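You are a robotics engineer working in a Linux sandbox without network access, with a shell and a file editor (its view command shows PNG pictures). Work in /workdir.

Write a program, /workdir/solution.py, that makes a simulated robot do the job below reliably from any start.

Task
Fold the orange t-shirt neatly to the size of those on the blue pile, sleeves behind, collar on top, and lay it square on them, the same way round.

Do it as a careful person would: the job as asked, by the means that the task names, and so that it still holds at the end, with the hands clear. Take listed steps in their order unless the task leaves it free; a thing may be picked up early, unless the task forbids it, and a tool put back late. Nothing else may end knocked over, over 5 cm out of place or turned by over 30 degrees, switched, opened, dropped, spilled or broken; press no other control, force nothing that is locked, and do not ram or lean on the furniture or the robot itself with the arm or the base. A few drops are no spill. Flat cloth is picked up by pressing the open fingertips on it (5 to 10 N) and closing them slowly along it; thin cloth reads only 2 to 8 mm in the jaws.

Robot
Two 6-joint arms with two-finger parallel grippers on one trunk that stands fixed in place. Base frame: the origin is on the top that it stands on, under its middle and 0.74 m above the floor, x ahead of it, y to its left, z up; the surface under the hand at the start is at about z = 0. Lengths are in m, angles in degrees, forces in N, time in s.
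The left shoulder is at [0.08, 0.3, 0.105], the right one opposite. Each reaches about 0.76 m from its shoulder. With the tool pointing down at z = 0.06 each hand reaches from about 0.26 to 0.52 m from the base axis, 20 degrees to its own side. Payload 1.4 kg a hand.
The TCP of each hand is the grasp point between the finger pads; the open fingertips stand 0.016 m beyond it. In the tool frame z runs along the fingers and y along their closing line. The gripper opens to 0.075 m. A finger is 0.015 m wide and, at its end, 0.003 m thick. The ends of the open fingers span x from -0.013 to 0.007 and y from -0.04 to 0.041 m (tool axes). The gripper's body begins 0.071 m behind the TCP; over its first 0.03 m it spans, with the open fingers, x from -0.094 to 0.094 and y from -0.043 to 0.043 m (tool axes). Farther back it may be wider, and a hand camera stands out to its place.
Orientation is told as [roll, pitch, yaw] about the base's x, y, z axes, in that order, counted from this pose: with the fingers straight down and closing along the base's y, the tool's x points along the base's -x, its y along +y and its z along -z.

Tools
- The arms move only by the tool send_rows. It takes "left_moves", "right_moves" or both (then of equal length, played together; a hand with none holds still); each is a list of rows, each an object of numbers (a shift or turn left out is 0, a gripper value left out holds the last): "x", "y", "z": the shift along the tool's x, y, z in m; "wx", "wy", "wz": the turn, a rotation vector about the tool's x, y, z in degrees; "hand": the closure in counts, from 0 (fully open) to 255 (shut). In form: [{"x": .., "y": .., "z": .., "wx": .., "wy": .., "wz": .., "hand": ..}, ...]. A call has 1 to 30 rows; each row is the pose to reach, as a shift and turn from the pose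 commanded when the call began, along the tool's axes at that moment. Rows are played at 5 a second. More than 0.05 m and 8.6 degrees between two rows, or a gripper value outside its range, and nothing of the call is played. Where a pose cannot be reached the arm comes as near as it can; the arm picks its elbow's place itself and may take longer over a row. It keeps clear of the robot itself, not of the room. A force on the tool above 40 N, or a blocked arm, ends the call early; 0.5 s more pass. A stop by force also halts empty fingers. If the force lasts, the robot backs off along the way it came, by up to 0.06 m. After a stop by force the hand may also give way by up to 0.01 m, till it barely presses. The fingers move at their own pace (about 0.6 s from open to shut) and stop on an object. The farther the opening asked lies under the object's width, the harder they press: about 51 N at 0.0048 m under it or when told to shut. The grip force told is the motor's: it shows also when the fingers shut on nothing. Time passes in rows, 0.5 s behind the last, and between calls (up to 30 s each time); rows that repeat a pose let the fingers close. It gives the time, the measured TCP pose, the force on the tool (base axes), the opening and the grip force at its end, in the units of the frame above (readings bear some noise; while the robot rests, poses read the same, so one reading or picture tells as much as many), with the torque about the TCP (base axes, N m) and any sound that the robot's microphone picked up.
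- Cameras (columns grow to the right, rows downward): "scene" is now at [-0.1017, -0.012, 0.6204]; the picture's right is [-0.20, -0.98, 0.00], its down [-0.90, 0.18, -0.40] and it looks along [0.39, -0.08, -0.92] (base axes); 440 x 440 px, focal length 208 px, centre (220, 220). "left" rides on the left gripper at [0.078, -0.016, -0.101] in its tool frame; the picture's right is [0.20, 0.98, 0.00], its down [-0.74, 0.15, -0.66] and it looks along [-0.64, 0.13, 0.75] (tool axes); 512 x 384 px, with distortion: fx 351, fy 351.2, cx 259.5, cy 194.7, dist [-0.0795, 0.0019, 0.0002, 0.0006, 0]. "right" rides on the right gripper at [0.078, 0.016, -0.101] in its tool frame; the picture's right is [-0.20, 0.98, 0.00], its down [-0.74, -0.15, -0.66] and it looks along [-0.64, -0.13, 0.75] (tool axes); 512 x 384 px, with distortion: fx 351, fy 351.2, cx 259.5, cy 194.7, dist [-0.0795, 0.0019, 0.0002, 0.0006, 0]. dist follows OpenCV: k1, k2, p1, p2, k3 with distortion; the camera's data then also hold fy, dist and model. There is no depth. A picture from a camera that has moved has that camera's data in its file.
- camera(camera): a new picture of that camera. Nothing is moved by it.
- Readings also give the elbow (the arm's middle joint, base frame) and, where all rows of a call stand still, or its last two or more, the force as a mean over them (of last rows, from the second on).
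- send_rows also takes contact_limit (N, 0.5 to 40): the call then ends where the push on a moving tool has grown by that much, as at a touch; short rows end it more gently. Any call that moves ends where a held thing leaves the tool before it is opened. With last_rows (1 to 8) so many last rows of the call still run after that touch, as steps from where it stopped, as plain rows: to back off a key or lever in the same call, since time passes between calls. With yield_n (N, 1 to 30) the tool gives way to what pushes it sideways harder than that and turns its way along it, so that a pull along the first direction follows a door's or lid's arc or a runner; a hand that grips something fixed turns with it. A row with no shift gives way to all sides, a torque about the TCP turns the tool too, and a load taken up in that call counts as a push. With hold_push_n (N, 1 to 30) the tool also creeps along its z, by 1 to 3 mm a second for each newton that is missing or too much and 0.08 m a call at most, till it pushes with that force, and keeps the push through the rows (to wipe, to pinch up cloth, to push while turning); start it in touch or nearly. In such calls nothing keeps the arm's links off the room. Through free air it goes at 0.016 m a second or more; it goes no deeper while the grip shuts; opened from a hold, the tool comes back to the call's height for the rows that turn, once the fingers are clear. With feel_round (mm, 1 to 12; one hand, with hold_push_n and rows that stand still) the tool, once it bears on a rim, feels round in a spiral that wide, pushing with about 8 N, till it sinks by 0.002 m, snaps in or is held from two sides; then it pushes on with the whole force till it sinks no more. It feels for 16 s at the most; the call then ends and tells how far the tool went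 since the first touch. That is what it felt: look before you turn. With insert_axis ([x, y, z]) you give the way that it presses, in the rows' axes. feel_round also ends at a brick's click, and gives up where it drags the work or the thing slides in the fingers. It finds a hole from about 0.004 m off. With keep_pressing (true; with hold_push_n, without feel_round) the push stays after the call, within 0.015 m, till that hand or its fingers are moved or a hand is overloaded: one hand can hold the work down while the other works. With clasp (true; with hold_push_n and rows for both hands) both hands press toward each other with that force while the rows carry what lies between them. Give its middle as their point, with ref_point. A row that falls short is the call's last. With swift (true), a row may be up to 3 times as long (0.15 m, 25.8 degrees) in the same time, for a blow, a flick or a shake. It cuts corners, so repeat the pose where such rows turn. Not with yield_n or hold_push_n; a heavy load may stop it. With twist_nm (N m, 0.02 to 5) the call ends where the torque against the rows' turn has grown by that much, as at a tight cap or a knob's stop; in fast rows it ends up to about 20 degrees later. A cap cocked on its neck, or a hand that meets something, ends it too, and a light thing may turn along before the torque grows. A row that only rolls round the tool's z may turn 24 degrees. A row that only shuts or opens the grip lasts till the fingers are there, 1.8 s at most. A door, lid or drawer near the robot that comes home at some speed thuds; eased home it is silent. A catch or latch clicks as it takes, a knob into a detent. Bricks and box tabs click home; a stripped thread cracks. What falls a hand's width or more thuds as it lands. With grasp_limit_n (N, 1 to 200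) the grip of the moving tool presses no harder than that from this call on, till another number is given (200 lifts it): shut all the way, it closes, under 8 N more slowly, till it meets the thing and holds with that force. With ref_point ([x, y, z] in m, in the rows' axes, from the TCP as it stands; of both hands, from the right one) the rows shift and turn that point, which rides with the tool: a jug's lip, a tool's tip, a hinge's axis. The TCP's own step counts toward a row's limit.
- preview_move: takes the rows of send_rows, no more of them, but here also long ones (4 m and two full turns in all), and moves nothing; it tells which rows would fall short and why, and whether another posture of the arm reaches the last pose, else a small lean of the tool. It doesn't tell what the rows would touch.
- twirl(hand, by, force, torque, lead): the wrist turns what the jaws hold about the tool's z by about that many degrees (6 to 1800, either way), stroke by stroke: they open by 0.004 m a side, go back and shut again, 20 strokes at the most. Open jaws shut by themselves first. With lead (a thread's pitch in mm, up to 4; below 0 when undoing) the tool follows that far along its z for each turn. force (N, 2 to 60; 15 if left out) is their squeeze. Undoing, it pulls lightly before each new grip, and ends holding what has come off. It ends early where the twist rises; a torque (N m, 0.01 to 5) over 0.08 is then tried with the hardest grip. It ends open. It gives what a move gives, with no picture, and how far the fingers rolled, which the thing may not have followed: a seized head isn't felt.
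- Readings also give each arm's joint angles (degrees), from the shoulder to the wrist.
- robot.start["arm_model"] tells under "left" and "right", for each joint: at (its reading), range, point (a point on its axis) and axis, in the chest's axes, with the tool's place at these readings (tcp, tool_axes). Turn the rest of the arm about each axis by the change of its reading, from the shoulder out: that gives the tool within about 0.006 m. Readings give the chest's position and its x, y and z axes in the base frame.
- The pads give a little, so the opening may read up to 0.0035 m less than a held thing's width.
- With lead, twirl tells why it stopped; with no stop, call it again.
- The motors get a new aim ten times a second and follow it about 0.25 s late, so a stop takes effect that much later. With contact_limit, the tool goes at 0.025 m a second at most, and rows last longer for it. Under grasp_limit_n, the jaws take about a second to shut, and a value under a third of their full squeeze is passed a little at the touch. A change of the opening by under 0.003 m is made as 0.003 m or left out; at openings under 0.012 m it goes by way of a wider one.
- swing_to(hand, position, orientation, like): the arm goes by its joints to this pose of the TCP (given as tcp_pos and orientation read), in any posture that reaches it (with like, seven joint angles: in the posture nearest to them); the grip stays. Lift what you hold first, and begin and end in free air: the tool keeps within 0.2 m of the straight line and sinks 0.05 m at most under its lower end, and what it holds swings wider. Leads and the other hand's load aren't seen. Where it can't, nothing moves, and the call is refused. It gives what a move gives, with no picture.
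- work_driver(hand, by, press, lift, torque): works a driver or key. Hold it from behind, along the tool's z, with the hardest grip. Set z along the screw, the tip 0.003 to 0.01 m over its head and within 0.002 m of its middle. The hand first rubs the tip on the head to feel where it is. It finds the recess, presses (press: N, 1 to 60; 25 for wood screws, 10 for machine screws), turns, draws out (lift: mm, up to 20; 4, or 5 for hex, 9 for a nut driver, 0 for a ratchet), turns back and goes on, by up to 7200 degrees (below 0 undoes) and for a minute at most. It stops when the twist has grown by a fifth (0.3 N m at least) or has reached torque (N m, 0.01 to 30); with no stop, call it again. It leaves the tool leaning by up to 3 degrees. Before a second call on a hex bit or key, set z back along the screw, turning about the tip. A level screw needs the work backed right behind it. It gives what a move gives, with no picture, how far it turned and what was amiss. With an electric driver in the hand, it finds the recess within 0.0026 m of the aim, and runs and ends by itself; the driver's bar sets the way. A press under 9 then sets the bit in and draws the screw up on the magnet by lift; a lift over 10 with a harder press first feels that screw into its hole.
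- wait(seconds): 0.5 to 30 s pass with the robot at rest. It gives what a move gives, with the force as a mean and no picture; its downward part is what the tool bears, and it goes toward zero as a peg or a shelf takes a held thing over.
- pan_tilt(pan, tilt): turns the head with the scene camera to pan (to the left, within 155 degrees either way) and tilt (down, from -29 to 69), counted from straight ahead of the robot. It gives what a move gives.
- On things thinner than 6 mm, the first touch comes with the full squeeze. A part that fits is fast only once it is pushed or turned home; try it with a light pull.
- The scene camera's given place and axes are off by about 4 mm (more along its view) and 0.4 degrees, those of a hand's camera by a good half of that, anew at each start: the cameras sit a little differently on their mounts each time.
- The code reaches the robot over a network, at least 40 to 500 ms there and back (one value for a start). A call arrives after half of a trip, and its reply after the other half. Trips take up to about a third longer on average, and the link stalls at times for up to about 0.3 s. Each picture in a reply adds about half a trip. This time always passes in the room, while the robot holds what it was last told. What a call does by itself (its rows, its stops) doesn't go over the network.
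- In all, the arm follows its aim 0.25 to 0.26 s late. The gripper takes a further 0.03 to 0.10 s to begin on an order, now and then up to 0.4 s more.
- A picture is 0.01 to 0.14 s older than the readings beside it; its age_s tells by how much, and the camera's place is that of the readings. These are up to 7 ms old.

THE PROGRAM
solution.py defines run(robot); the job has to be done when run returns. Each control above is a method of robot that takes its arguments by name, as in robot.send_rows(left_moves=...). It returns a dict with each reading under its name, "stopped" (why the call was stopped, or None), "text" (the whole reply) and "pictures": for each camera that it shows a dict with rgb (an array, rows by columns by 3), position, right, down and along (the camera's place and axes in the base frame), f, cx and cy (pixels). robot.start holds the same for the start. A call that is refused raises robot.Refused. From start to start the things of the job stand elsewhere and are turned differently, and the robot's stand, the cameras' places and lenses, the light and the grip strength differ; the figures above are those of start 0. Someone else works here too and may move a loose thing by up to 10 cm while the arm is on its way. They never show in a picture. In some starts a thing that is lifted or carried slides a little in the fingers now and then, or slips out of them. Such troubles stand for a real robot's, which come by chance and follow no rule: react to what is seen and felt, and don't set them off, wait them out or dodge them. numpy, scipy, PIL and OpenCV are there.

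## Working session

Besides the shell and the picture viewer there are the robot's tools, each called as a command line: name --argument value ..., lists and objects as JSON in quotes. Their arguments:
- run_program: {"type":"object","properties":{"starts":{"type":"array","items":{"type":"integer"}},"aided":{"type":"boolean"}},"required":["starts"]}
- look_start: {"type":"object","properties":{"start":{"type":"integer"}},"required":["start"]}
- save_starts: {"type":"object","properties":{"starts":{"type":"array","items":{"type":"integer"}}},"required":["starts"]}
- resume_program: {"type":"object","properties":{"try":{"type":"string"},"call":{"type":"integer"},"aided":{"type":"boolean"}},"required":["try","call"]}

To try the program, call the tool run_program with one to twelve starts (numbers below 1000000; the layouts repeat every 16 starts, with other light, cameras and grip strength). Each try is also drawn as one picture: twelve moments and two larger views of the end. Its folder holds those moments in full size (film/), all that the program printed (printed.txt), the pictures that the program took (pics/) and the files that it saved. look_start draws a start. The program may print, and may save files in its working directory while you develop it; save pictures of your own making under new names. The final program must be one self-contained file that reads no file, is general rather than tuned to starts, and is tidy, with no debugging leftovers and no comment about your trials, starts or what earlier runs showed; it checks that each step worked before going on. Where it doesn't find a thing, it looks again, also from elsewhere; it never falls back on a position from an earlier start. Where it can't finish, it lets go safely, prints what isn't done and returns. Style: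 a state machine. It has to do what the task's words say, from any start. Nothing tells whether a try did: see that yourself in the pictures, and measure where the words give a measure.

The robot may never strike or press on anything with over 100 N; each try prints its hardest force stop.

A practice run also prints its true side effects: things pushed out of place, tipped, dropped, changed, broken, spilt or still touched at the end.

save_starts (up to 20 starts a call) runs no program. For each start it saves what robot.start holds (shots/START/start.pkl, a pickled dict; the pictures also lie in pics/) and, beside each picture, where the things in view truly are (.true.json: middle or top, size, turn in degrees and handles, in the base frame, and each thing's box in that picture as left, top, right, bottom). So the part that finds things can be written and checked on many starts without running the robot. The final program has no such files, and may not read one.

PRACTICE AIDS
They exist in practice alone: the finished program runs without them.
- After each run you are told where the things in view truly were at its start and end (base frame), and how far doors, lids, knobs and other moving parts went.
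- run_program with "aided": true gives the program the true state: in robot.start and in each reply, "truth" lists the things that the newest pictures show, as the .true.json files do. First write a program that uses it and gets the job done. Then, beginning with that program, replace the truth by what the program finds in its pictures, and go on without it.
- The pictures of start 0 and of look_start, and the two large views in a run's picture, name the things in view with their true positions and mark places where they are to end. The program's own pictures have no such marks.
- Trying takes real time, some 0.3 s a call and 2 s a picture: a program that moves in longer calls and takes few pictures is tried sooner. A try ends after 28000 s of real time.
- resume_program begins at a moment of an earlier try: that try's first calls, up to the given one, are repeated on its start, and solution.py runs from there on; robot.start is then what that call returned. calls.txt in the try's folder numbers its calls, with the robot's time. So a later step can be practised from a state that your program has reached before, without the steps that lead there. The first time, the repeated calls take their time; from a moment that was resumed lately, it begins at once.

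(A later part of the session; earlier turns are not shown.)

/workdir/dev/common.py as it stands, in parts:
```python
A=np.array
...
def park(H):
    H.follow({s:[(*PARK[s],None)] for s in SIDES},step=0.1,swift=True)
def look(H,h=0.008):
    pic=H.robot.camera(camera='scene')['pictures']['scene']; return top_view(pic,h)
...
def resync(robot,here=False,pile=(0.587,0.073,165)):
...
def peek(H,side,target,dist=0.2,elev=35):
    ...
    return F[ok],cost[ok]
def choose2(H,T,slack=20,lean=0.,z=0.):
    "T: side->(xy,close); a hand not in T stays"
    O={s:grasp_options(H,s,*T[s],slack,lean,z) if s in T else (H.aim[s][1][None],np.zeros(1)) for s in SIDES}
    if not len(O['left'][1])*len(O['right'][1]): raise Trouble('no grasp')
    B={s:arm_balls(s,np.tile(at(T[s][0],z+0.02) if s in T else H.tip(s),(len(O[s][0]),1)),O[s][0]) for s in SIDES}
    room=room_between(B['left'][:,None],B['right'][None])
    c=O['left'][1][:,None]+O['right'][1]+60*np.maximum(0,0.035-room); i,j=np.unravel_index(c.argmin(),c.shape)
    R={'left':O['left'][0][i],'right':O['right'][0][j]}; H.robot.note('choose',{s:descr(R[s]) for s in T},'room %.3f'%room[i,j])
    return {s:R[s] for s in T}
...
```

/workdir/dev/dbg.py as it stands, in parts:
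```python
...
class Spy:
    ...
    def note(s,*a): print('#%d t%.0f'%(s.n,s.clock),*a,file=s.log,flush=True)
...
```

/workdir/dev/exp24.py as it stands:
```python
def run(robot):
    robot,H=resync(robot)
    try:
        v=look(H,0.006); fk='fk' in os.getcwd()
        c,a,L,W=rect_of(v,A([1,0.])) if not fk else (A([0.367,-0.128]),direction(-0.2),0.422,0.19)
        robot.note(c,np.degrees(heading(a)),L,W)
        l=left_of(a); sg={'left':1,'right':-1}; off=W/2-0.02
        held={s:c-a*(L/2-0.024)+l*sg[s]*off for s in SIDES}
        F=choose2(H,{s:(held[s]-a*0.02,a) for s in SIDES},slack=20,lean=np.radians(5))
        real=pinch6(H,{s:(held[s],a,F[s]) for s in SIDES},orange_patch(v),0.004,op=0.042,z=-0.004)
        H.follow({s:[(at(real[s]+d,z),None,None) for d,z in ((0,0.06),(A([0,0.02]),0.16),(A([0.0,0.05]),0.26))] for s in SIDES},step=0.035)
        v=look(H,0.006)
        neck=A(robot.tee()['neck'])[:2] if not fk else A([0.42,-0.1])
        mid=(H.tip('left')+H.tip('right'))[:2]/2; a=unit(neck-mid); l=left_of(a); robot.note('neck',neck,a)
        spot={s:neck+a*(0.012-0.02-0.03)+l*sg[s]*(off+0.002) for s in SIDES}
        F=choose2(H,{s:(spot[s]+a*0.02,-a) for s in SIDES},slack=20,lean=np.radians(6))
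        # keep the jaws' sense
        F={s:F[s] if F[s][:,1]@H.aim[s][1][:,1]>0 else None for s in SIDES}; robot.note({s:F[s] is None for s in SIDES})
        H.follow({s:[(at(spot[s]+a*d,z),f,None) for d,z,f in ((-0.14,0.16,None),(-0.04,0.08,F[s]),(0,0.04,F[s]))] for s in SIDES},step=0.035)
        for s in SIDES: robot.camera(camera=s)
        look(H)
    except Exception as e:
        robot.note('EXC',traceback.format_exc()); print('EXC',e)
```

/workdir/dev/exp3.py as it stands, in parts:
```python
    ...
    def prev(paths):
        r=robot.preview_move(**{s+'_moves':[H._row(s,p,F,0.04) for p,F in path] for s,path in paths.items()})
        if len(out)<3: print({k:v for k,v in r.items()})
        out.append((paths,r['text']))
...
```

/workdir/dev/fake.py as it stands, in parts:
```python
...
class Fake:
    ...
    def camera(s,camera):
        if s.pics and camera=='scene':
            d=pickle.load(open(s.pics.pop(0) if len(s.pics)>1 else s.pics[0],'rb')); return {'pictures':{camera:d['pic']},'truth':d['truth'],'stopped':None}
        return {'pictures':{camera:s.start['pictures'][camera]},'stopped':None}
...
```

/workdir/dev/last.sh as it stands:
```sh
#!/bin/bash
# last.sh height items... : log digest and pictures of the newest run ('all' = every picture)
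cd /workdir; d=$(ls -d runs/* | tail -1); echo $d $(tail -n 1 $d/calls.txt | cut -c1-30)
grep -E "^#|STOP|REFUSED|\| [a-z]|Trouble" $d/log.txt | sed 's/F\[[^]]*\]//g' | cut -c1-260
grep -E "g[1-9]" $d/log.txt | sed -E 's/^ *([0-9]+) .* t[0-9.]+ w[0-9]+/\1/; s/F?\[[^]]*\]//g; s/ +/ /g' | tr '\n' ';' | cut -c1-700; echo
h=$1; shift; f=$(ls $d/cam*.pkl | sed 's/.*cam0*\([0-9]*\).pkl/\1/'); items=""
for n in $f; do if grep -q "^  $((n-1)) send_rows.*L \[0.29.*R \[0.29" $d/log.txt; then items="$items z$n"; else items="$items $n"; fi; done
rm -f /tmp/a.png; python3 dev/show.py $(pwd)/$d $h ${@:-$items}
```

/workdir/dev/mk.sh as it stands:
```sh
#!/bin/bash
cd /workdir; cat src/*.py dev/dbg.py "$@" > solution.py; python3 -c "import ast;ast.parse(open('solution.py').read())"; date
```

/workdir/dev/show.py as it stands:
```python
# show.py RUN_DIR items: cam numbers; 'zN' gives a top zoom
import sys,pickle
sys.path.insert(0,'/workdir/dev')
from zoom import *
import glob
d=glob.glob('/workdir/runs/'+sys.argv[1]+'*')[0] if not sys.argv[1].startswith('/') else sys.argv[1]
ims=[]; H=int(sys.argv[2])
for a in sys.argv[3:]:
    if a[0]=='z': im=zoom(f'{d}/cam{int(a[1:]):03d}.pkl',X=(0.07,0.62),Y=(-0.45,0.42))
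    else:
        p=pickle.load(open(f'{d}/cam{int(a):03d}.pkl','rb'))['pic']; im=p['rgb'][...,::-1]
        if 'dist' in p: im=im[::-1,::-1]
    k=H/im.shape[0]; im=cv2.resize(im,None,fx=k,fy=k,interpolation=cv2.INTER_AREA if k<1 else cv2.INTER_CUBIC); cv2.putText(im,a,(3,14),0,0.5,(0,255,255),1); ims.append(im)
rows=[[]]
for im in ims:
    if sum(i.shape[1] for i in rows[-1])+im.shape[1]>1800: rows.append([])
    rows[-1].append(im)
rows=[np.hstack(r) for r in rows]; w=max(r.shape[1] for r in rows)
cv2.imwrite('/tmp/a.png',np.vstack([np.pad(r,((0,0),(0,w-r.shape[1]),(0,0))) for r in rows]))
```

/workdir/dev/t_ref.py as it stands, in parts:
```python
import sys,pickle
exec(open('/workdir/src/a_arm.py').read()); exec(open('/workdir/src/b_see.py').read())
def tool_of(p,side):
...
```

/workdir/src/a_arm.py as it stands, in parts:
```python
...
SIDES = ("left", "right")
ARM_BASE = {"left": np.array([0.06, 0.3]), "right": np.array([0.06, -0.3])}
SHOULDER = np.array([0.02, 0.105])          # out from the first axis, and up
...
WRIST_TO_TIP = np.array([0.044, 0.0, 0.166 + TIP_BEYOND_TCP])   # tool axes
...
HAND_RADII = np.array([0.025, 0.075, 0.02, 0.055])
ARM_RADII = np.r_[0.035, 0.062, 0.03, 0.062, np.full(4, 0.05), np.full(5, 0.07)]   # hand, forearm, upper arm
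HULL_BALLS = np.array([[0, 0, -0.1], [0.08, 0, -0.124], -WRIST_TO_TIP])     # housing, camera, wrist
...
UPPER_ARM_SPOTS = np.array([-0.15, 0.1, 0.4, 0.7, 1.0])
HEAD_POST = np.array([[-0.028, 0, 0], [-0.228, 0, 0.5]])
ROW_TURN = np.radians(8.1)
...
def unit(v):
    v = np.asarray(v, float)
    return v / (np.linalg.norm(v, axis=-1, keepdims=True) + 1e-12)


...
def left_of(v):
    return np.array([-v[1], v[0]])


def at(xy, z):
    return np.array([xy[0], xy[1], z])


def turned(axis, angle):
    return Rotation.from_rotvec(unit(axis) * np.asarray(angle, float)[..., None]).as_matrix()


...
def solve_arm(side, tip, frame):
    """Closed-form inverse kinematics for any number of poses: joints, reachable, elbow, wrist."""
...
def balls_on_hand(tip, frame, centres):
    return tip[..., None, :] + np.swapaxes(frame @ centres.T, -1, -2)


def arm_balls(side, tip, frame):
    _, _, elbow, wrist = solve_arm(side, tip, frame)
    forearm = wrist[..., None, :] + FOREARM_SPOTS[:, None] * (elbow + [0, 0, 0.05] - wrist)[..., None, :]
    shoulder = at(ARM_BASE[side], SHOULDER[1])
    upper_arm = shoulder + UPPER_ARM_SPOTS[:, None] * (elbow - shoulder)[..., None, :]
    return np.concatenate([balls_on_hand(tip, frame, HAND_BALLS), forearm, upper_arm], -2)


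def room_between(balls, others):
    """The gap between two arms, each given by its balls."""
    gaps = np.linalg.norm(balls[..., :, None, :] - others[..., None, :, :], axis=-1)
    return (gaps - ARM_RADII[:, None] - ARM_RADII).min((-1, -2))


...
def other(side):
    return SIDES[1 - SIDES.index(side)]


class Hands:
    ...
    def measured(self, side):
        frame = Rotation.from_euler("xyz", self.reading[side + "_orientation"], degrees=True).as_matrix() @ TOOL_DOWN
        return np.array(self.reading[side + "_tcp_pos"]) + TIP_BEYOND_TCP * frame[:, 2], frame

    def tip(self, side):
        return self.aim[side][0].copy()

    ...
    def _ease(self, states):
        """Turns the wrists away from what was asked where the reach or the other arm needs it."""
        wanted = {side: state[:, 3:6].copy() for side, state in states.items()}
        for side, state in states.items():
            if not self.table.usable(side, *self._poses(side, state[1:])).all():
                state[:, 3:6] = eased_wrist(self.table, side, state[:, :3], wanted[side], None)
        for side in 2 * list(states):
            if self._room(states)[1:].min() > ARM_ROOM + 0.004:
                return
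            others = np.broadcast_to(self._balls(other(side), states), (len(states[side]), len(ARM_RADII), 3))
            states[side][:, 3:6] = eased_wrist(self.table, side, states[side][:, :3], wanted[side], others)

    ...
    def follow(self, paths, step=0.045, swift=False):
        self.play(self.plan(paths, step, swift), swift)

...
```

run_program --starts '[0,1,2,3,4,5,6,7]' --aided true

```text
start 0: the program ran to its end; ended at 97 s after 711 calls; force stops 0; side effects: none; picture: runs/058_start0/film.png
truly, at the start (base frame, m): orange t-shirt middle [0.203, -0.054, 0.028], its own corners (two of the hem, then the upper outer ends) [[0.143, -0.027, 0.002], [0.159, -0.118, 0.002], [0.186, -0.149, 0.001], [0.17, 0.034, 0.001]], the middle of its top edge [0.299, -0.088, 0.002], 20% lying open; folded blue t-shirt middle [0.266, 0.238, 0.031], turned -60.0 degrees; folded blue t-shirt middle [0.272, 0.243, 0.01], turned -62.0 degrees
truly, at the end (base frame, m): orange t-shirt middle [0.203, -0.054, 0.028], its own corners (two of the hem, then the upper outer ends) [[0.143, -0.027, 0.002], [0.159, -0.118, 0.002], [0.186, -0.149, 0.001], [0.17, 0.034, 0.001]], the middle of its top edge [0.299, -0.088, 0.002], 20% lying open; folded blue t-shirt middle [0.266, 0.238, 0.031], turned -60.0 degrees; folded blue t-shirt middle [0.272, 0.243, 0.01], turned -62.0 degrees
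709

start 1: the program ran to its end; ended at 65 s after 714 calls; force stops 0; side effects: none; picture: runs/058_start1/film.png
truly, at the start (base frame, m): orange t-shirt middle [0.357, 0.169, 0.028], its own corners (two of the hem, then the upper outer ends) [[0.418, 0.147, 0.002], [0.396, 0.236, 0.002], [0.367, 0.265, 0.001], [0.395, 0.084, 0.001]], the middle of its top edge [0.258, 0.197, 0.002], 20% lying open; folded blue t-shirt middle [0.404, -0.183, 0.031], turned 81.0 degrees; folded blue t-shirt middle [0.394, -0.181, 0.01], turned 78.0 degrees
truly, at the end (base frame, m): orange t-shirt middle [0.357, 0.169, 0.028], its own corners (two of the hem, then the upper outer ends) [[0.418, 0.147, 0.002], [0.396, 0.236, 0.002], [0.367, 0.265, 0.001], [0.395, 0.084, 0.001]], the middle of its top edge [0.258, 0.197, 0.002], 20% lying open; folded blue t-shirt middle [0.404, -0.183, 0.031], turned 81.0 degrees; folded blue t-shirt middle [0.394, -0.181, 0.01], turned 78.0 degrees
712

start 2: the program ran to its end; ended at 203 s after 707 calls; force stops 0; side effects: none; picture: runs/058_start2/film.png
truly, at the start (base frame, m): orange t-shirt middle [0.31, 0.121, 0.028], its own corners (two of the hem, then the upper outer ends) [[0.375, 0.123, 0.002], [0.321, 0.198, 0.002], [0.284, 0.214, 0.001], [0.377, 0.056, 0.001]], the middle of its top edge [0.208, 0.11, 0.002], 20% lying open; folded blue t-shirt middle [0.365, -0.209, 0.031], turned 78.0 degrees; folded blue t-shirt middle [0.356, -0.207, 0.01], turned 75.0 degrees
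truly, at the end (base frame, m): orange t-shirt middle [0.31, 0.121, 0.028], its own corners (two of the hem, then the upper outer ends) [[0.375, 0.123, 0.002], [0.321, 0.198, 0.002], [0.284, 0.214, 0.001], [0.377, 0.056, 0.001]], the middle of its top edge [0.208, 0.11, 0.002], 20% lying open; folded blue t-shirt middle [0.365, -0.209, 0.031], turned 78.0 degrees; folded blue t-shirt middle [0.356, -0.207, 0.01], turned 75.0 degrees
705

start 3: the program ran to its end; ended at 109 s after 703 calls; force stops 0; side effects: none; picture: runs/058_start3/film.png
truly, at the start (base frame, m): orange t-shirt middle [0.297, 0.196, 0.028], its own corners (two of the hem, then the upper outer ends) [[0.361, 0.206, 0.002], [0.299, 0.274, 0.002], [0.26, 0.286, 0.001], [0.371, 0.14, 0.001]], the middle of its top edge [0.197, 0.173, 0.002], 20% lying open; folded blue t-shirt middle [0.352, -0.151, 0.031], turned 81.0 degrees; folded blue t-shirt middle [0.342, -0.148, 0.01], turned 78.0 degrees
truly, at the end (base frame, m): orange t-shirt middle [0.297, 0.196, 0.028], its own corners (two of the hem, then the upper outer ends) [[0.361, 0.206, 0.002], [0.299, 0.274, 0.002], [0.26, 0.286, 0.001], [0.371, 0.14, 0.001]], the middle of its top edge [0.197, 0.173, 0.002], 20% lying open; folded blue t-shirt middle [0.352, -0.151, 0.031], turned 81.0 degrees; folded blue t-shirt middle [0.342, -0.148, 0.01], turned 78.0 degrees
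701

start 4: the program ran to its end; ended at 190 s after 705 calls; force stops 0; side effects: none; picture: runs/058_start4/film.png
truly, at the start (base frame, m): orange t-shirt middle [0.183, -0.14, 0.028], its own corners (two of the hem, then the upper outer ends) [[0.125, -0.11, 0.002], [0.136, -0.202, 0.002], [0.161, -0.234, 0.001], [0.156, -0.051, 0.001]], the middle of its top edge [0.277, -0.18, 0.002], 20% lying open; folded blue t-shirt middle [0.247, 0.321, 0.031], turned -88.0 degrees; folded blue t-shirt middle [0.257, 0.325, 0.01], turned -91.0 degrees
truly, at the end (base frame, m): orange t-shirt middle [0.183, -0.14, 0.028], its own corners (two of the hem, then the upper outer ends) [[0.125, -0.11, 0.002], [0.136, -0.202, 0.002], [0.161, -0.234, 0.001], [0.156, -0.051, 0.001]], the middle of its top edge [0.277, -0.18, 0.002], 20% lying open; folded blue t-shirt middle [0.247, 0.321, 0.031], turned -88.0 degrees; folded blue t-shirt middle [0.257, 0.325, 0.01], turned -91.0 degrees
703

start 5: the program ran to its end; ended at 109 s after 707 calls; force stops 0; side effects: none; picture: runs/058_start5/film.png
truly, at the start (base frame, m): orange t-shirt middle [0.285, 0.068, 0.028], its own corners (two of the hem, then the upper outer ends) [[0.35, 0.059, 0.002], [0.31, 0.142, 0.002], [0.276, 0.164, 0.001], [0.34, -0.007, 0.001]], the middle of its top edge [0.184, 0.075, 0.002], 20% lying open; folded blue t-shirt middle [0.315, -0.233, 0.031], turned 67.0 degrees; folded blue t-shirt middle [0.306, -0.238, 0.01], turned 64.0 degrees
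truly, at the end (base frame, m): orange t-shirt middle [0.285, 0.068, 0.028], its own corners (two of the hem, then the upper outer ends) [[0.35, 0.059, 0.002], [0.31, 0.142, 0.002], [0.276, 0.164, 0.001], [0.34, -0.007, 0.001]], the middle of its top edge [0.184, 0.075, 0.002], 20% lying open; folded blue t-shirt middle [0.315, -0.233, 0.031], turned 67.0 degrees; folded blue t-shirt middle [0.306, -0.238, 0.01], turned 64.0 degrees
705

start 6: the program ran to its end; ended at 208 s after 708 calls; force stops 0; side effects: none; picture: runs/058_start6/film.png
truly, at the start (base frame, m): orange t-shirt middle [0.305, 0.12, 0.028], its own corners (two of the hem, then the upper outer ends) [[0.37, 0.119, 0.002], [0.321, 0.196, 0.002], [0.284, 0.215, 0.001], [0.368, 0.052, 0.001]], the middle of its top edge [0.203, 0.116, 0.002], 20% lying open; folded blue t-shirt middle [0.347, -0.284, 0.031], turned 66.0 degrees; folded blue t-shirt middle [0.338, -0.289, 0.01], turned 64.0 degrees
truly, at the end (base frame, m): orange t-shirt middle [0.305, 0.12, 0.028], its own corners (two of the hem, then the upper outer ends) [[0.37, 0.119, 0.002], [0.321, 0.196, 0.002], [0.284, 0.215, 0.001], [0.368, 0.052, 0.001]], the middle of its top edge [0.203, 0.116, 0.002], 20% lying open; folded blue t-shirt middle [0.347, -0.284, 0.031], turned 66.0 degrees; folded blue t-shirt middle [0.338, -0.289, 0.01], turned 64.0 degrees
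706

start 7: the program ran to its end; ended at 145 s after 707 calls; force stops 0; side effects: none; picture: runs/058_start7/film.png
truly, at the start (base frame, m): orange t-shirt middle [0.272, 0.077, 0.028], its own corners (two of the hem, then the upper outer ends) [[0.325, 0.038, 0.002], [0.328, 0.13, 0.002], [0.308, 0.166, 0.001], [0.285, -0.016, 0.001]], the middle of its top edge [0.185, 0.13, 0.002], 20% lying open; folded blue t-shirt middle [0.353, -0.303, 0.031], turned 95.0 degrees; folded blue t-shirt middle [0.341, -0.31, 0.01], turned 93.0 degrees
truly, at the end (base frame, m): orange t-shirt middle [0.272, 0.077, 0.028], its own corners (two of the hem, then the upper outer ends) [[0.325, 0.038, 0.002], [0.328, 0.13, 0.002], [0.308, 0.166, 0.001], [0.285, -0.016, 0.001]], the middle of its top edge [0.185, 0.13, 0.002], 20% lying open; folded blue t-shirt middle [0.353, -0.303, 0.031], turned 95.0 degrees; folded blue t-shirt middle [0.341, -0.31, 0.01], turned 93.0 degrees
705
```

```bash
cd /workdir; cat > dev/fitcol2.py <<'E'
import pickle,glob,re,numpy as np,collections
exec(open('/workdir/src/a_arm.py').read())
D=[];cnt=collections.Counter()
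for f in glob.glob('/workdir/runs/058_start*/prev.pkl'):
    for m,paths,t in pickle.load(open(f,'rb')):
        cnt[re.sub(r'[\d.]+ (m|degrees)','#',t)[:150]]+=1
        o=other(m)
        if t=='every row is in reach': D.append((m,paths,0.,0))
        else:
            g=re.findall(r'(\w+) hand would fall short: row ([\d, ]+) \(row (\d): ([^;]*); short by ([\d.]+) m and ([\d.]+) deg',t)
            if g and all(x[2]=='3' and 'other arm' in x[3] for x in g): D.append((m,paths,sum(float(x[4]) for x in g),1))
for k,v in cnt.most_common(12): print(v,k)
print(len(D),sum(d[3] for d in D))
P={s:np.array([d[1][s][2][0] for d in D]) for s in SIDES};F={s:np.array([d[1][s][2][1] for d in D]) for s in SIDES}
y=np.array([d[3] for d in D]); short=np.array([d[2] for d in D])
room=room_between(*(arm_balls(s,P[s],F[s]) for s in SIDES))
for lo in np.arange(-0.03,0.055,0.01): k=(room>=lo)&(room<lo+0.01); print('%.2f n=%d fail %.2f short %.3f max %.3f'%(lo,k.sum(),y[k].mean(),short[k].mean(),short[k].max()))
pickle.dump((D,P,F,y,short),open('/tmp/col.pkl','wb'))
E
python3 dev/fitcol2.py
```

```text
4989 every row is in reach
298 right hand would fall short: row 3 (row 3: the arm would meet the other arm; short by # and #; another posture of the arm reaches the last pose)
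264 left hand would fall short: row 3 (row 3: the arm would meet the other arm; short by # and #; another posture of the arm reaches the last pose)
13 right hand would fall short: row 2 (row 2: joint 4 at its end (1 is at the shoulder); short by # and #; another posture of the arm reaches the last po
10 left hand would fall short: row 2, 3 (row 2: joint 4 at its end (1 is at the shoulder); short by # and #; another posture of the arm reaches the last 
9 left hand would fall short: row 2 (row 2: joint 4 at its end (1 is at the shoulder); short by # and #; another posture of the arm reaches the last pos
7 right hand would fall short: row 2, 3 (row 2: joint 4 at its end (1 is at the shoulder); short by # and #; another posture of the arm reaches the last
5 right hand would fall short: row 1 (row 1: joint 4 at its end (1 is at the shoulder); short by # and #; another posture of the arm reaches the last po
5 right hand would fall short: row 2, 3 (row 2: joint 6 at its end (1 is at the shoulder); short by # and #; another posture of the arm reaches the last
5 left hand would fall short: row 1, 2, 3 (row 1: joint 6 at its end (1 is at the shoulder); short by # and #; another posture of the arm reaches the la
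5 right hand would fall short: row 1, 2, 3 (row 1: joint 4 at its end (1 is at the shoulder); short by # and #; another posture of the arm reaches the l
4 left hand would fall short: row 1 (row 1: joint 4 at its end (1 is at the shoulder); short by # and #; another posture of the arm reaches the last pos
5557 568
-0.03 n=232 fail 0.44 short 0.013 max 0.089
-0.02 n=363 fail 0.36 short 0.011 max 0.085
-0.01 n=533 fail 0.23 short 0.006 max 0.087
0.00 n=614 fail 0.17 short 0.004 max 0.079
0.01 n=743 fail 0.07 short 0.001 max 0.051
0.02 n=847 fail 0.05 short 0.001 max 0.043
0.03 n=879 fail 0.02 short 0.000 max 0.070
0.04 n=884 fail 0.00 short 0.000 max 0.012
0.05 n=462 fail 0.00 short 0.000 max 0.017
```

```bash
cd /workdir; cat > dev/fitcol3.py <<'E'
import pickle,sys,numpy as np
exec(open('/workdir/src/a_arm.py').read())
D,P,F,y,short=pickle.load(open('/tmp/col.pkl','rb'))
# boundary samples
P={s:P[s].copy() for s in SIDES}
for i,d in enumerate(D):
    if d[3]: m=d[0]; P[m][i]+=unit(d[1][m][1][0]-d[1][m][2][0])*d[2]
def frames(s):
    j,ok,elbow,wrist=solve_arm(s,P[s],F[s]); n=len(j); mir=np.diag([1,1 if s=='left' else -1,1.])
    def R(p): return Rotation.from_euler('ZY',np.c_[j[:,0],-p]).as_matrix()@mir
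    up=np.pi/2-j[:,1]; fo=up-j[:,2]; pi=fo-j[:,3]
    return [(P[s],F[s]@mir),(wrist,R(pi)),(elbow,R(fo)),(elbow,R(up))]
FR={s:frames(s) for s in SIDES}
def model(link,X):
    B={s:np.stack([FR[s][l][0]+FR[s][l][1]@x[:3] for l,x in zip(link,X)],1) for s in SIDES}
    d=B['left'][:,:,None]-B['right'][:,None]; n=np.linalg.norm(d,axis=-1); g=n-X[:,3][:,None]-X[:,3]
    k=g.reshape(len(g),-1).argmin(1); a,b=np.unravel_index(k,g.shape[1:]); i=np.arange(len(g))
    u=d[i,a,b]/n[i,a,b][:,None]; J=np.zeros((len(g),len(X),4)); link=np.array(link)
    for s,idx,sg in (('left',a,1),('right',b,-1)):
        Rs=np.stack([FR[s][l][1] for l in range(4)],1)[i,link[idx]]
        np.add.at(J,(i,idx),np.c_[sg*np.einsum('nij,ni->nj',Rs,u),-np.ones(len(g))])
    return g[i,a,b],J.reshape(len(g),-1),a,b
def fit(link,X,it=60):
    for t in range(it):
        g,J,a,b=model(link,X); act=(y==1)|(g<0); w=np.where(act,1/np.sqrt(1+(g/0.004)**2),0)*np.where((y==1)&(g>0),2,1)
        H=J.T@(J*w[:,None])+np.eye(J.shape[1])*3; X=X-0.8*np.linalg.solve(H,J.T@(w*g)).reshape(X.shape)
    g,J,a,b=model(link,X); act=(y==1)|(g<0)
    return X,np.sum(np.sqrt(0.002**2+g[act]**2)),g,a,b
link=[0,0,0,0,0,0,1,2,2,2,3,3]
X=np.array([[0,0,-.03,.025],[0.02,0,-.1,.05],[-.03,0,-.1,.05],[.08,-0.016,-.124,.03],[0,0,-.15,.04],[-.044,0,-.182,.04],[-.05,0,0,.04],[.2,0,.06,.04],[.13,0,.06,.04],[.06,0,.06,.04],[0,0,0,.05],[-.1,0,0,.05]])
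X,c,g,a,b=fit(link,X); print(c)
rng=np.random.default_rng(0)
for t in range(int(sys.argv[1])):
    l2=list(link); X2=X.copy()
    if len(l2)<17 and t%2==0:
        k=rng.integers(len(l2)); l2.append(l2[k]); X2=np.r_[X2,[X2[k]+np.r_[rng.normal(0,0.03,3),-0.015]]]
    else:
        k=rng.integers(len(l2)); m=rng.integers(len(l2)); l2[k]=l2[m]; X2[k]=X2[m]+np.r_[rng.normal(0,0.035,3),-0.015]
    X2,c2,g2,a2,b2=fit(l2,X2,14)
    if c2<c*(0.97 if len(l2)>len(link) else 0.995): link,X,c,g,a,b=l2,X2,c2,g2,a2,b2
X,c,g,a,b=fit(link,X); print(c)
for k in np.argsort(link,kind='stable'): print(link[k],X[k].round(3),((a==k)|(b==k))[y==1].sum())
print('boundary gap pct',np.percentile(g[y==1],[1,5,25,50,75,95,99,100]).round(4),'free neg',np.percentile(g[y==0],[0,0.5,1,2]).round(4))
pickle.dump((link,X),open('/tmp/colfit.pkl','wb'))
E
time python3 dev/fitcol3.py 150
```

```text
7.399570085071964
3.675395806422712
0 [ 0.002  0.056  0.009 -0.   ] 6
0 [-0.007 -0.065 -0.079  0.005] 31
0 [-0.08  -0.066 -0.071  0.008] 95
0 [ 0.088 -0.021 -0.122  0.012] 77
0 [-0.043  0.006 -0.169  0.037] 30
0 [-0.047  0.013 -0.211  0.028] 24
0 [-0.092  0.058 -0.065  0.004] 39
0 [-0.099 -0.003 -0.108  0.005] 28
0 [-0.095 -0.056 -0.105 -0.009] 9
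0 [-0.155 -0.026 -0.006 -0.036] 0
0 [-0.03   0.083 -0.096  0.006] 14
0 [-0.12  -0.004 -0.032 -0.015] 17
0 [ 0.005 -0.048 -0.018  0.005] 13
1 [-0.003  0.003  0.065  0.041] 508
1 [-0.073 -0.002  0.003  0.048] 64
3 [0.012 0.039 0.009 0.104] 13
3 [-0.172  0.034 -0.006  0.074] 8
boundary gap pct [-0.0136 -0.0096 -0.0034 -0.0004  0.0027  0.0079  0.0131  0.025 ] free neg [-0.015  -0.0079 -0.0058 -0.0026]
real	4m14.779s
user	7m18.297s
sys	0m21.229s
```

```bash
cd /workdir; python3 - <<'E'
src=open('dev/fitcol3.py').read().split("link=[0,0,0,0,0,0,1")[0]
exec(src)
link=[0]*9+[1,1,3,3]
X=np.array([[0,0.03,-.02,.02],[0,-0.03,-.02,.02],[-.07,.045,-.085,.03],[-.07,-.045,-.085,.03],[-0.015,.05,-.09,.025],[-0.015,-.05,-.09,.025],[.085,-0.02,-.122,.015],[-.044,0,-.17,.04],[-0.08,0,-0.1,0.025],[0,0,.065,.043],[-.073,0,0,.048],[0,0.02,0,.085],[-.17,0.02,0,.07]])
X0=X.copy()
X,c,g,a,b=fit(link,X,80); print(c)
for k in range(len(link)): print(link[k],X[k].round(3),((a==k)|(b==k))[y==1].sum())
print('boundary gap pct',np.percentile(g[y==1],[1,5,25,50,75,95,99,100]).round(4),'free neg',np.percentile(g[y==0],[0,0.5,1,2]).round(4))
link=[0]*8+[1,1,2,3,3]
X=np.array([[0,0.03,-.02,.02],[0,-0.03,-.02,.02],[-.072,.04,-.082,.034],[-.072,-.04,-.082,.034],[-0.02,.055,-.09,.025],[-0.02,-.05,-.09,.025],[.087,-0.02,-.122,.013],[-.044,0,-.18,.04],[0,0,.065,.042],[-.073,0,0,.048],[0.12,0,0.04,0.04],[0,0.02,0,.085],[-.17,0.02,0,.07]])
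g,J,a,b=model(link,X)
print('boundary gap pct',np.percentile(g[y==1],[1,5,25,50,75,95,99,100]).round(4),'free neg',np.percentile(g[y==0],[0,0.5,1,2]).round(4))
for i in np.argsort(-g*(y==1))[:8]: print(g[i].round(3),a[i],b[i],short[i])
E
```

```text
3.9670997959317003
0 [ 0.004  0.056 -0.013  0.002] 6
0 [ 0.007 -0.042 -0.005  0.006] 15
0 [-0.088  0.057 -0.065  0.007] 50
0 [-0.082 -0.063 -0.07   0.009] 109
0 [-0.004  0.068 -0.077  0.002] 2
0 [-0.008 -0.065 -0.081  0.005] 31
0 [ 0.088 -0.022 -0.122  0.012] 76
0 [-0.045  0.005 -0.176  0.04 ] 56
0 [-0.095 -0.004 -0.099  0.007] 34
1 [-0.003  0.004  0.065  0.041] 507
1 [-0.071 -0.001  0.004  0.049] 70
3 [0.011 0.033 0.006 0.098] 13
3 [-0.169  0.033 -0.002  0.074] 8
boundary gap pct [-0.0137 -0.0097 -0.0038 -0.0005  0.0029  0.0098  0.0146  0.0257] free neg [-0.0153 -0.0081 -0.0061 -0.0036]
boundary gap pct [-0.0312 -0.0205 -0.0123 -0.0077 -0.0028  0.0037  0.0085  0.0115] free neg [-0.0639 -0.0405 -0.0356 -0.0303]
0.012 10 8 0.016
0.01 2 5 0.015
0.01 6 8 0.048
0.009 8 8 0.089
0.009 8 6 0.012
0.009 6 8 0.041
0.008 8 11 0.003
0.008 2 8 0.011
```

```bash
cd /workdir; python3 - <<'E'
src=open('dev/fitcol3.py').read().split("link=[0,0,0,0,0,0,1")[0]
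exec(src)
def ev(link,X):
    g,J,a,b=model(link,np.array(X))
    print('boundary gap pct',np.percentile(g[y==1],[1,5,25,50,75,95,99,100]).round(4),'free neg',np.percentile(g[y==0],[0,0.5,1,2,5]).round(4))
    print([(int(a[i]),int(b[i]),round(g[i],3)) for i in np.argsort(-g*(y==1))[:6]],[(int(a[i]),int(b[i]),round(g[i],3)) for i in np.argsort(g*(y==0))[:8]])
ev([0]*10+[1,1,3,3],[[0,0.035,-.015,.018],[0,-0.035,-.015,.018],[-.078,.052,-.073,.019],[-.078,-.052,-.073,.019],[-.06,0,-.095,.04],[-0.01,.055,-.085,.018],[-0.01,-.055,-.085,.018],[.087,-0.02,-.122,.015],[-.045,0,-.176,.04],[0.02,0,-.11,.03],[0,0,.065,.042],[-.072,0,0,.049],[0,0.0,0,.085],[-.16,0.0,0,.08]])
ev([0]*9+[1,1,3,3],[[0,0.035,-.015,.018],[0,-0.035,-.015,.018],[-.078,.052,-.073,.019],[-.078,-.052,-.073,.019],[-.06,0,-.095,.04],[-0.01,.055,-.085,.018],[-0.01,-.055,-.085,.018],[.087,-0.02,-.122,.015],[-.045,0,-.176,.04],[0,0,.065,.042],[-.072,0,0,.049],[0,0.0,0,.075],[-.16,0.0,0,.07]])
E
```

```text
boundary gap pct [-0.0337 -0.0194 -0.0109 -0.0065 -0.0017  0.0029  0.0073  0.018 ] free neg [-0.0424 -0.0297 -0.0253 -0.0212 -0.0151]
[(11, 12, np.float64(0.018)), (2, 8, np.float64(0.012)), (3, 7, np.float64(0.011)), (10, 10, np.float64(0.009)), (4, 10, np.float64(0.009)), (7, 10, np.float64(0.008))] [(4, 3, np.float64(-0.042)), (13, 10, np.float64(-0.042)), (13, 10, np.float64(-0.041)), (4, 2, np.float64(-0.041)), (13, 2, np.float64(-0.038)), (4, 3, np.float64(-0.038)), (4, 3, np.float64(-0.037)), (13, 10, np.float64(-0.035))]
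boundary gap pct [-0.0291 -0.0177 -0.0106 -0.0064 -0.0016  0.003   0.0089  0.028 ] free neg [-0.0424 -0.0287 -0.0243 -0.0205 -0.0142]
[(10, 11, np.float64(0.028)), (2, 8, np.float64(0.012)), (12, 9, np.float64(0.011)), (3, 7, np.float64(0.011)), (9, 11, np.float64(0.01)), (9, 9, np.float64(0.009))] [(4, 3, np.float64(-0.042)), (4, 2, np.float64(-0.041)), (4, 3, np.float64(-0.038)), (4, 3, np.float64(-0.037)), (4, 3, np.float64(-0.035)), (2, 4, np.float64(-0.035)), (4, 2, np.float64(-0.034)), (4, 3, np.float64(-0.034))]
```

```bash
cd /workdir; python3 - <<'E'
s=open('src/a_arm.py').read()
old=s[s.index("ARM_RADII = "):s.index("HEAD_POST = ")]
new='''GRIPPER_BALLS = np.array([[0, 0.035, -0.015], [0, -0.035, -0.015], [-0.078, 0.052, -0.073], [-0.078, -0.052, -0.073],
                          [-0.06, 0, -0.1], [-0.01, 0.055, -0.085], [-0.01, -0.055, -0.085], [0.087, -0.02, -0.122],
                          [-0.045, 0, -0.176]])          # of the left hand; the right one mirrors it
ARM_RADII = np.array([0.018, 0.018, 0.019, 0.019, 0.036, 0.018, 0.018, 0.016, 0.041,    # gripper
                      0.042, 0.049, 0.09, 0.08])                                        # wrist, upper arm
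HULL_BALLS = np.array([[0, 0, -0.1], [-0.075, 0, -0.1], [0.08, 0, -0.124], -WRIST_TO_TIP])  # housing, camera, wrist
HULL_RADII = np.array([0.05, 0.025, 0.028, 0.048])
ARM_ROOM = 0.006                            # kept free between the arms
'''
s=s.replace(old,new)
old=s[s.index("def arm_balls"):s.index("def room_between")]
new='''def arm_balls(side, tip, frame):
    joints, _, elbow, wrist = solve_arm(side, tip, frame)
    swing, pitch = joints[..., 0], np.pi / 2 - joints[..., 1:4].sum(-1)
    link = np.stack([np.cos(swing) * np.cos(pitch), np.sin(swing) * np.cos(pitch), np.sin(pitch)], -1)
    back = np.stack([-np.cos(swing) * np.sin(pitch), -np.sin(swing) * np.sin(pitch), np.cos(pitch)], -1)
    upper_arm = elbow + 0.6 * (at(ARM_BASE[side], SHOULDER[1]) - elbow)
    gripper = balls_on_hand(tip, frame, GRIPPER_BALLS * [1, np.sign(ARM_BASE[side][1]), 1])
    return np.concatenate([gripper, np.stack([wrist + 0.065 * back, wrist - 0.072 * link, elbow, upper_arm], -2)], -2)


'''
s=s.replace(old,new)
open('src/a_arm.py','w').write(s)
exec(s)
import pickle
D,P,F,y,short=pickle.load(open('/tmp/col.pkl','rb'))
room=room_between(*(arm_balls(s,P[s],F[s]) for s in SIDES))
for lo in np.arange(-0.03,0.03,0.005): k=(room>=lo)&(room<lo+0.005); print('%.3f n=%d fail %.2f short %.3f max %.3f'%(lo,k.sum(),y[k].mean(),short[k].mean(),short[k].max()))
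E
sed -i 's/60\*np.maximum(0,0.035-room)/60*np.maximum(0,0.022-room)/' dev/common.py
dev/mk.sh dev/common.py dev/exp24.py; python3 dev/fake.py 11; grep -E "^#|Trouble|Error" /tmp/fk_start11/log.txt | cut -c1-200
```

```text
-0.030 n=99 fail 0.72 short 0.023 max 0.077
-0.025 n=137 fail 0.53 short 0.014 max 0.087
-0.020 n=208 fail 0.46 short 0.008 max 0.055
-0.015 n=265 fail 0.28 short 0.005 max 0.081
-0.010 n=307 fail 0.21 short 0.003 max 0.051
-0.005 n=376 fail 0.09 short 0.001 max 0.074
0.000 n=426 fail 0.03 short 0.001 max 0.070
0.005 n=415 fail 0.00 short 0.000 max 0.000
0.010 n=434 fail 0.00 short 0.000 max 0.000
0.015 n=440 fail 0.00 short 0.000 max 0.000
0.020 n=481 fail 0.00 short 0.000 max 0.000
0.025 n=377 fail 0.00 short 0.000 max 0.000
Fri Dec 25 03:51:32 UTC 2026
11 clock 14
#4 t0 [ 0.367 -0.128] -11.459155902616466 0.422 0.19
#4 t0 choose {'left': 'yaw-101 tilt40 lean5', 'right': 'yaw-261 tilt3 lean-5'} room 0.025
#7 t3 shift left [0. 0.] lag [ 0. -0.  0.]
#8 t3 shift right [0. 0.] lag [0. 0. 0.]
#9 t5 touch {'left': ([-0.0, 0.0, 0.0], -0.3), 'right': ([0.0, -0.0, -0.0], -0.7)}
#10 t7 held {'left': 0.003, 'right': 0.003}
#12 t11 neck [ 0.42 -0.1 ] [ 0.97006292 -0.24285372]
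#12 t11 choose {'left': 'yaw76 tilt-15 lean6', 'right': 'yaw76 tilt15 lean6'} room 0.026
#12 t11 {'left': True, 'right': False}
```

```bash
cd /workdir; python3 - <<'E'
s=open('dev/common.py').read()
s=s.replace("def choose2(H,T,slack=20,lean=0.,z=0.):","def choose2(H,T,slack=20,lean=0.,z=0.,keep=False):")
s=s.replace("    if not len(O['left'][1])*len","    if keep:\n        for s in T: k=O[s][0][:,:,1]@H.aim[s][1][:,1]>0; O[s]=(O[s][0][k],O[s][1][k])\n    if not len(O['left'][1])*len")
open('dev/common.py','w').write(s)
s=open('dev/exp24.py').read()
s=s.replace("slack=20,lean=np.radians(6))","slack=10,lean=np.radians(3),keep=True)")
open('dev/exp24.py','w').write(s)
E
dev/mk.sh dev/common.py dev/exp24.py; python3 dev/fake.py 11; grep -E "^#|Trouble|Error" /tmp/fk_start11/log.txt | cut -c1-200
```

```text
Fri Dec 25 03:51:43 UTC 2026
11 clock 14
#4 t0 [ 0.367 -0.128] -11.459155902616466 0.422 0.19
#4 t0 choose {'left': 'yaw-101 tilt40 lean5', 'right': 'yaw-261 tilt3 lean-5'} room 0.025
#7 t3 shift left [0. 0.] lag [ 0. -0.  0.]
#8 t3 shift right [0. 0.] lag [0. 0. 0.]
#9 t5 touch {'left': ([-0.0, 0.0, 0.0], -0.3), 'right': ([0.0, -0.0, -0.0], -0.7)}
#10 t7 held {'left': 0.003, 'right': 0.003}
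#12 t11 neck [ 0.42 -0.1 ] [ 0.97006292 -0.24285372]
#12 t11 choose {'left': 'yaw-104 tilt30 lean-3', 'right': 'yaw76 tilt10 lean3'} room 0.023
#12 t11 {'left': False, 'right': False}
```

resume_program --try "051_start11" --call 126 --aided true

```text
start 11: the program ran to its end; ended at 200 s after 16 calls; force stops 0; side effects: trial tee is still touched; picture: runs/059_start11/film.png
truly, at the start (base frame, m): orange t-shirt middle [0.16, 0.06, 0.028], its own corners (two of the hem, then the upper outer ends) [[0.184, 0.121, 0.002], [0.094, 0.101, 0.002], [0.064, 0.074, 0.001], [0.246, 0.096, 0.001]], the middle of its top edge [0.13, -0.037, 0.002], 21% lying open; folded blue t-shirt middle [0.587, 0.073, 0.031], turned 165.0 degrees; folded blue t-shirt middle [0.587, 0.064, 0.01], turned 162.0 degrees
truly, at the end (base frame, m): orange t-shirt middle [0.297, -0.085, 0.016], its own corners (two of the hem, then the upper outer ends) [[0.343, -0.161, 0.064], [0.371, -0.052, 0.04], [0.304, -0.157, 0.005], [0.329, -0.062, 0.014]], the middle of its top edge [0.402, -0.113, 0.003], 26% lying open; folded blue t-shirt middle [0.587, 0.073, 0.031], turned 165.0 degrees; folded blue t-shirt middle [0.587, 0.064, 0.01], turned 162.0 degrees
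```

```bash
cd /workdir; dev/last.sh 380; tail -n 3 $(ls -d runs/* | tail -1)/log.txt | cut -c1-250
```

```text
runs/059_start11 142 199.6 s camera
#4 t185 [ 0.37196213 -0.12594382] -11.040931701660163 0.43128134476062985 0.19160611963588642
#4 t185 choose {'left': 'yaw-101 tilt40 lean5', 'right': 'yaw-261 tilt3 lean-5'} room 0.026
#7 t188 shift left [-0.004  0.002] lag [0.0008 0.0003 0.0004]
#8 t188 shift right [-0.012  0.02 ] lag [ 0.0004 -0.0014 -0.0008]
#9 t190 touch {'left': ([-0.0008, -0.0, 0.0146], 14.1), 'right': ([0.0011, -0.0004, 0.0119], 13.8)}
#10 t193 held {'left': 0.0042, 'right': 0.0032}
#12 t197 neck [ 0.4   -0.112] [ 0.93693969 -0.34949108]
#12 t197 choose {'left': 'yaw-110 tilt15 lean-3', 'right': 'yaw70 tilt25 lean3'} room 0.022
#12 t197 {'left': False, 'right': False}
10 L w0.0042 g6 R w0.0032 g55 n=9;11 L w0.0042 g6 R w0.0032 g55 n=13;13 L w0.0042 g6 R w0.0032 g55 n=10;

  14 camera t199.3 w68 left oc [[0.343, -0.161, 0.064], [0.371, -0.052, 0.041], [0.303, -0.156, 0.005], [0.329, -0.062, 0.014]] neck [0.402, -0.113, 0.003] open 0.26 top 0.064
  15 camera t199.3 w70 right oc [[0.343, -0.161, 0.064], [0.371, -0.052, 0.041], [0.303, -0.156, 0.005], [0.329, -0.062, 0.014]] neck [0.402, -0.113, 0.003] open 0.26 top 0.064
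  16 camera t199.3 w71 scene oc [[0.343, -0.161, 0.064], [0.371, -0.052, 0.041], [0.303, -0.156, 0.005], [0.329, -0.062, 0.014]] neck [0.402, -0.113, 0.003] open 0.26 top 0.064
```

View /tmp/a.png

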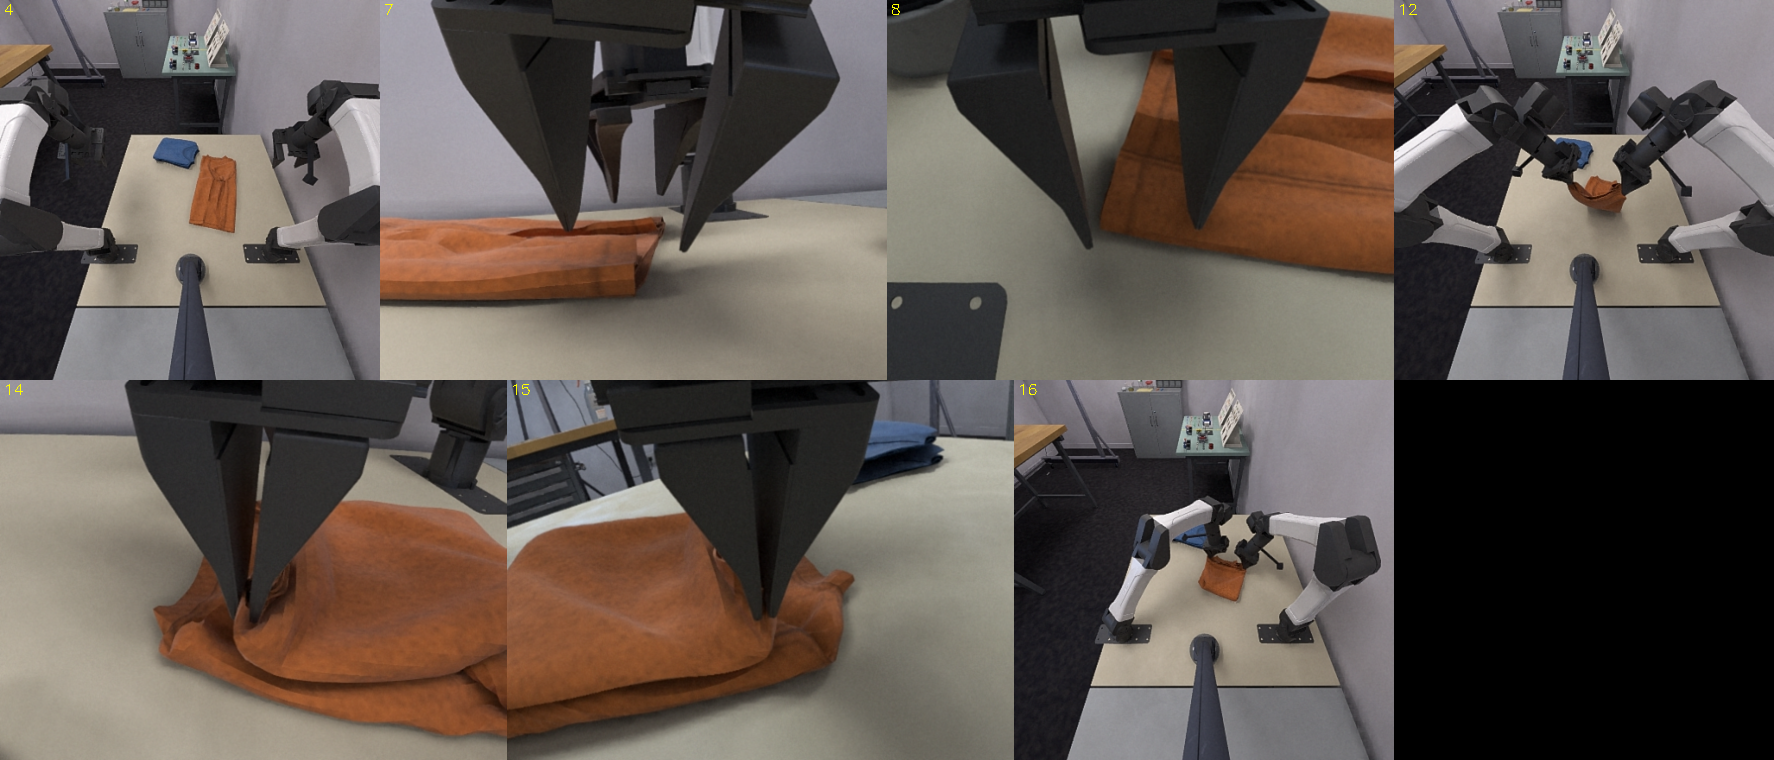

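```bash
cd /workdir; cat > dev/exp26.py <<'E'
def run(robot):
    robot,H=resync(robot,here=True)
    try:
        a=unit([0.937,-0.349]); l=left_of(a); sg={'left':1,'right':-1}; op=0.052; z=-0.004
        F={s:H.aim[s][1] for s in SIDES}; p={s:H.tip(s)[:2]+l*sg[s]*0.004 for s in SIDES}
        def P(s,o,zz): y=F[s][:,1]*np.sign(F[s][:2,1]@a); return at(p[s],zz)+y*o/2
        H.follow({s:[(P(s,o,zz),None,o) for o,zz in ((0,0.028),(0,0.02),(0.02,0.02),(0.036,0.021),(op,0.022),(op,0.022))] for s in SIDES})
        for s in SIDES: robot.camera(camera=s)
        H.follow({s:[(P(s,op,zz),None,op) for zz in (0.014,0.005,z,z)] for s in SIDES})
        robot.note('touch',{s:((H.measured(s)[0]-H.tip(s)).round(4).tolist(),H.reading[s+'_ft_force'][2]) for s in SIDES})
        os_=[o for o in np.arange(op-0.009,0.004,-0.009)]+[0.]
        H.follow({s:[(P(s,o,z),None,o) for o in os_]+[(P(s,0.,z+dz),None,0.) for dz in (0.0015,0.003,0.01,0.03)] for s in SIDES})
        for s in SIDES: robot.camera(camera=s)
        T=A([0.44,-0.03]); e=A([-1.,0]); D=0.185; off=np.linalg.norm(p['left']-p['right'])/2+0.003; R=turned([0,0,1],0.35)
        def go(pts): H.follow({s:[(at(T+e*q+A([0,1.])*sg[s]*off,z-0.042),R@F[s],None) for q,z in pts] for s in SIDES},step=0.03)
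        H.follow({s:[(at(p[s]-a*0.02,0.1),None,None),(at(p[s]-a*0.08,D+0.02),None,None)] for s in SIDES},step=0.03)
        go([(-0.0,D+0.08),(-0.0,D+0.08)]); robot.camera(camera="scene")
        go([(0.0,D+0.055),(0.05,D+0.03),(0.5*D+0.03,0.5*D+0.07),(D-0.01,0.085),(D,0.06)])
        for s in SIDES: robot.camera(camera=s)
        H.follow({s:[(H.tip(s)+at(e*q,z),None,o) for q,z,o in ((0,0,0.),(0,0,0.03),(0,0,0.03),(0.012,0.004,0.03),(0.025,0.015,0.03),(0.035,0.05,0.03),(0.035,0.08,0.03))] for s in SIDES})
        park(H); look(H); peek(H,'right',A([0.33,-0.03,0.02]),dist=0.3,elev=40)
    except Exception as e:
        robot.note('EXC',traceback.format_exc()); print('EXC',e)
E
dev/mk.sh dev/common.py dev/exp26.py
```

```text
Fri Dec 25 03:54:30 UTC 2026
```

resume_program --try "059_start11" --call 142 --aided true

```text
start 11: the program ran to its end; ended at 226 s after 21 calls; force stops 0; side effects: none; picture: runs/060_start11/film.png
truly, at the start (base frame, m): orange t-shirt middle [0.16, 0.06, 0.028], its own corners (two of the hem, then the upper outer ends) [[0.184, 0.121, 0.002], [0.094, 0.101, 0.002], [0.064, 0.074, 0.001], [0.246, 0.096, 0.001]], the middle of its top edge [0.13, -0.037, 0.002], 21% lying open; folded blue t-shirt middle [0.587, 0.073, 0.031], turned 165.0 degrees; folded blue t-shirt middle [0.587, 0.064, 0.01], turned 162.0 degrees
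truly, at the end (base frame, m): orange t-shirt middle [0.356, -0.013, 0.019], its own corners (two of the hem, then the upper outer ends) [[0.229, -0.09, 0.016], [0.231, 0.024, 0.005], [0.391, 0.046, 0.044], [0.484, -0.07, 0.002]], the middle of its top edge [0.334, 0.074, 0.006], 33% lying open; folded blue t-shirt middle [0.587, 0.073, 0.031], turned 165.0 degrees; folded blue t-shirt middle [0.587, 0.064, 0.01], turned 162.0 degrees
```

```bash
cd /workdir; dev/last.sh 330; tail -n 3 $(ls -d runs/* | tail -1)/log.txt | cut -c1-250
```

```text
runs/060_start11 163 226.3 s camera
#7 t206 touch {'left': ([-0.0011, -0.0003, 0.0125], 4.5), 'right': ([0.0001, 0.0002, 0.0154], 11.5)}
2 L w0.0042 g6;3 R w0.0032 g55;8 L w0.0061 g9 R w0.0032 g56 n=10;11 L w0.0061 g9 R w0.0032 g55 n=8;12 L w0.0061 g8 R w0.0032 g55 n=8;14 L w0.0063 g9 R w0.0032 g55 n=12;

  19 camera t224.7 w142 scene oc [[0.229, -0.09, 0.016], [0.231, 0.024, 0.005], [0.391, 0.046, 0.044], [0.484, -0.07, 0.002]] neck [0.334, 0.074, 0.006] open 0.33 top 0.058
  20 send_rows t226.2 w143 R [0.2224, -0.1079, 0.121] F[-3.5, -3.5, -4.6] w0.0750 g0 n=4
  21 camera t226.2 w143 right oc [[0.229, -0.09, 0.016], [0.231, 0.024, 0.005], [0.391, 0.046, 0.044], [0.484, -0.07, 0.002]] neck [0.334, 0.074, 0.006] open 0.33 top 0.058
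```

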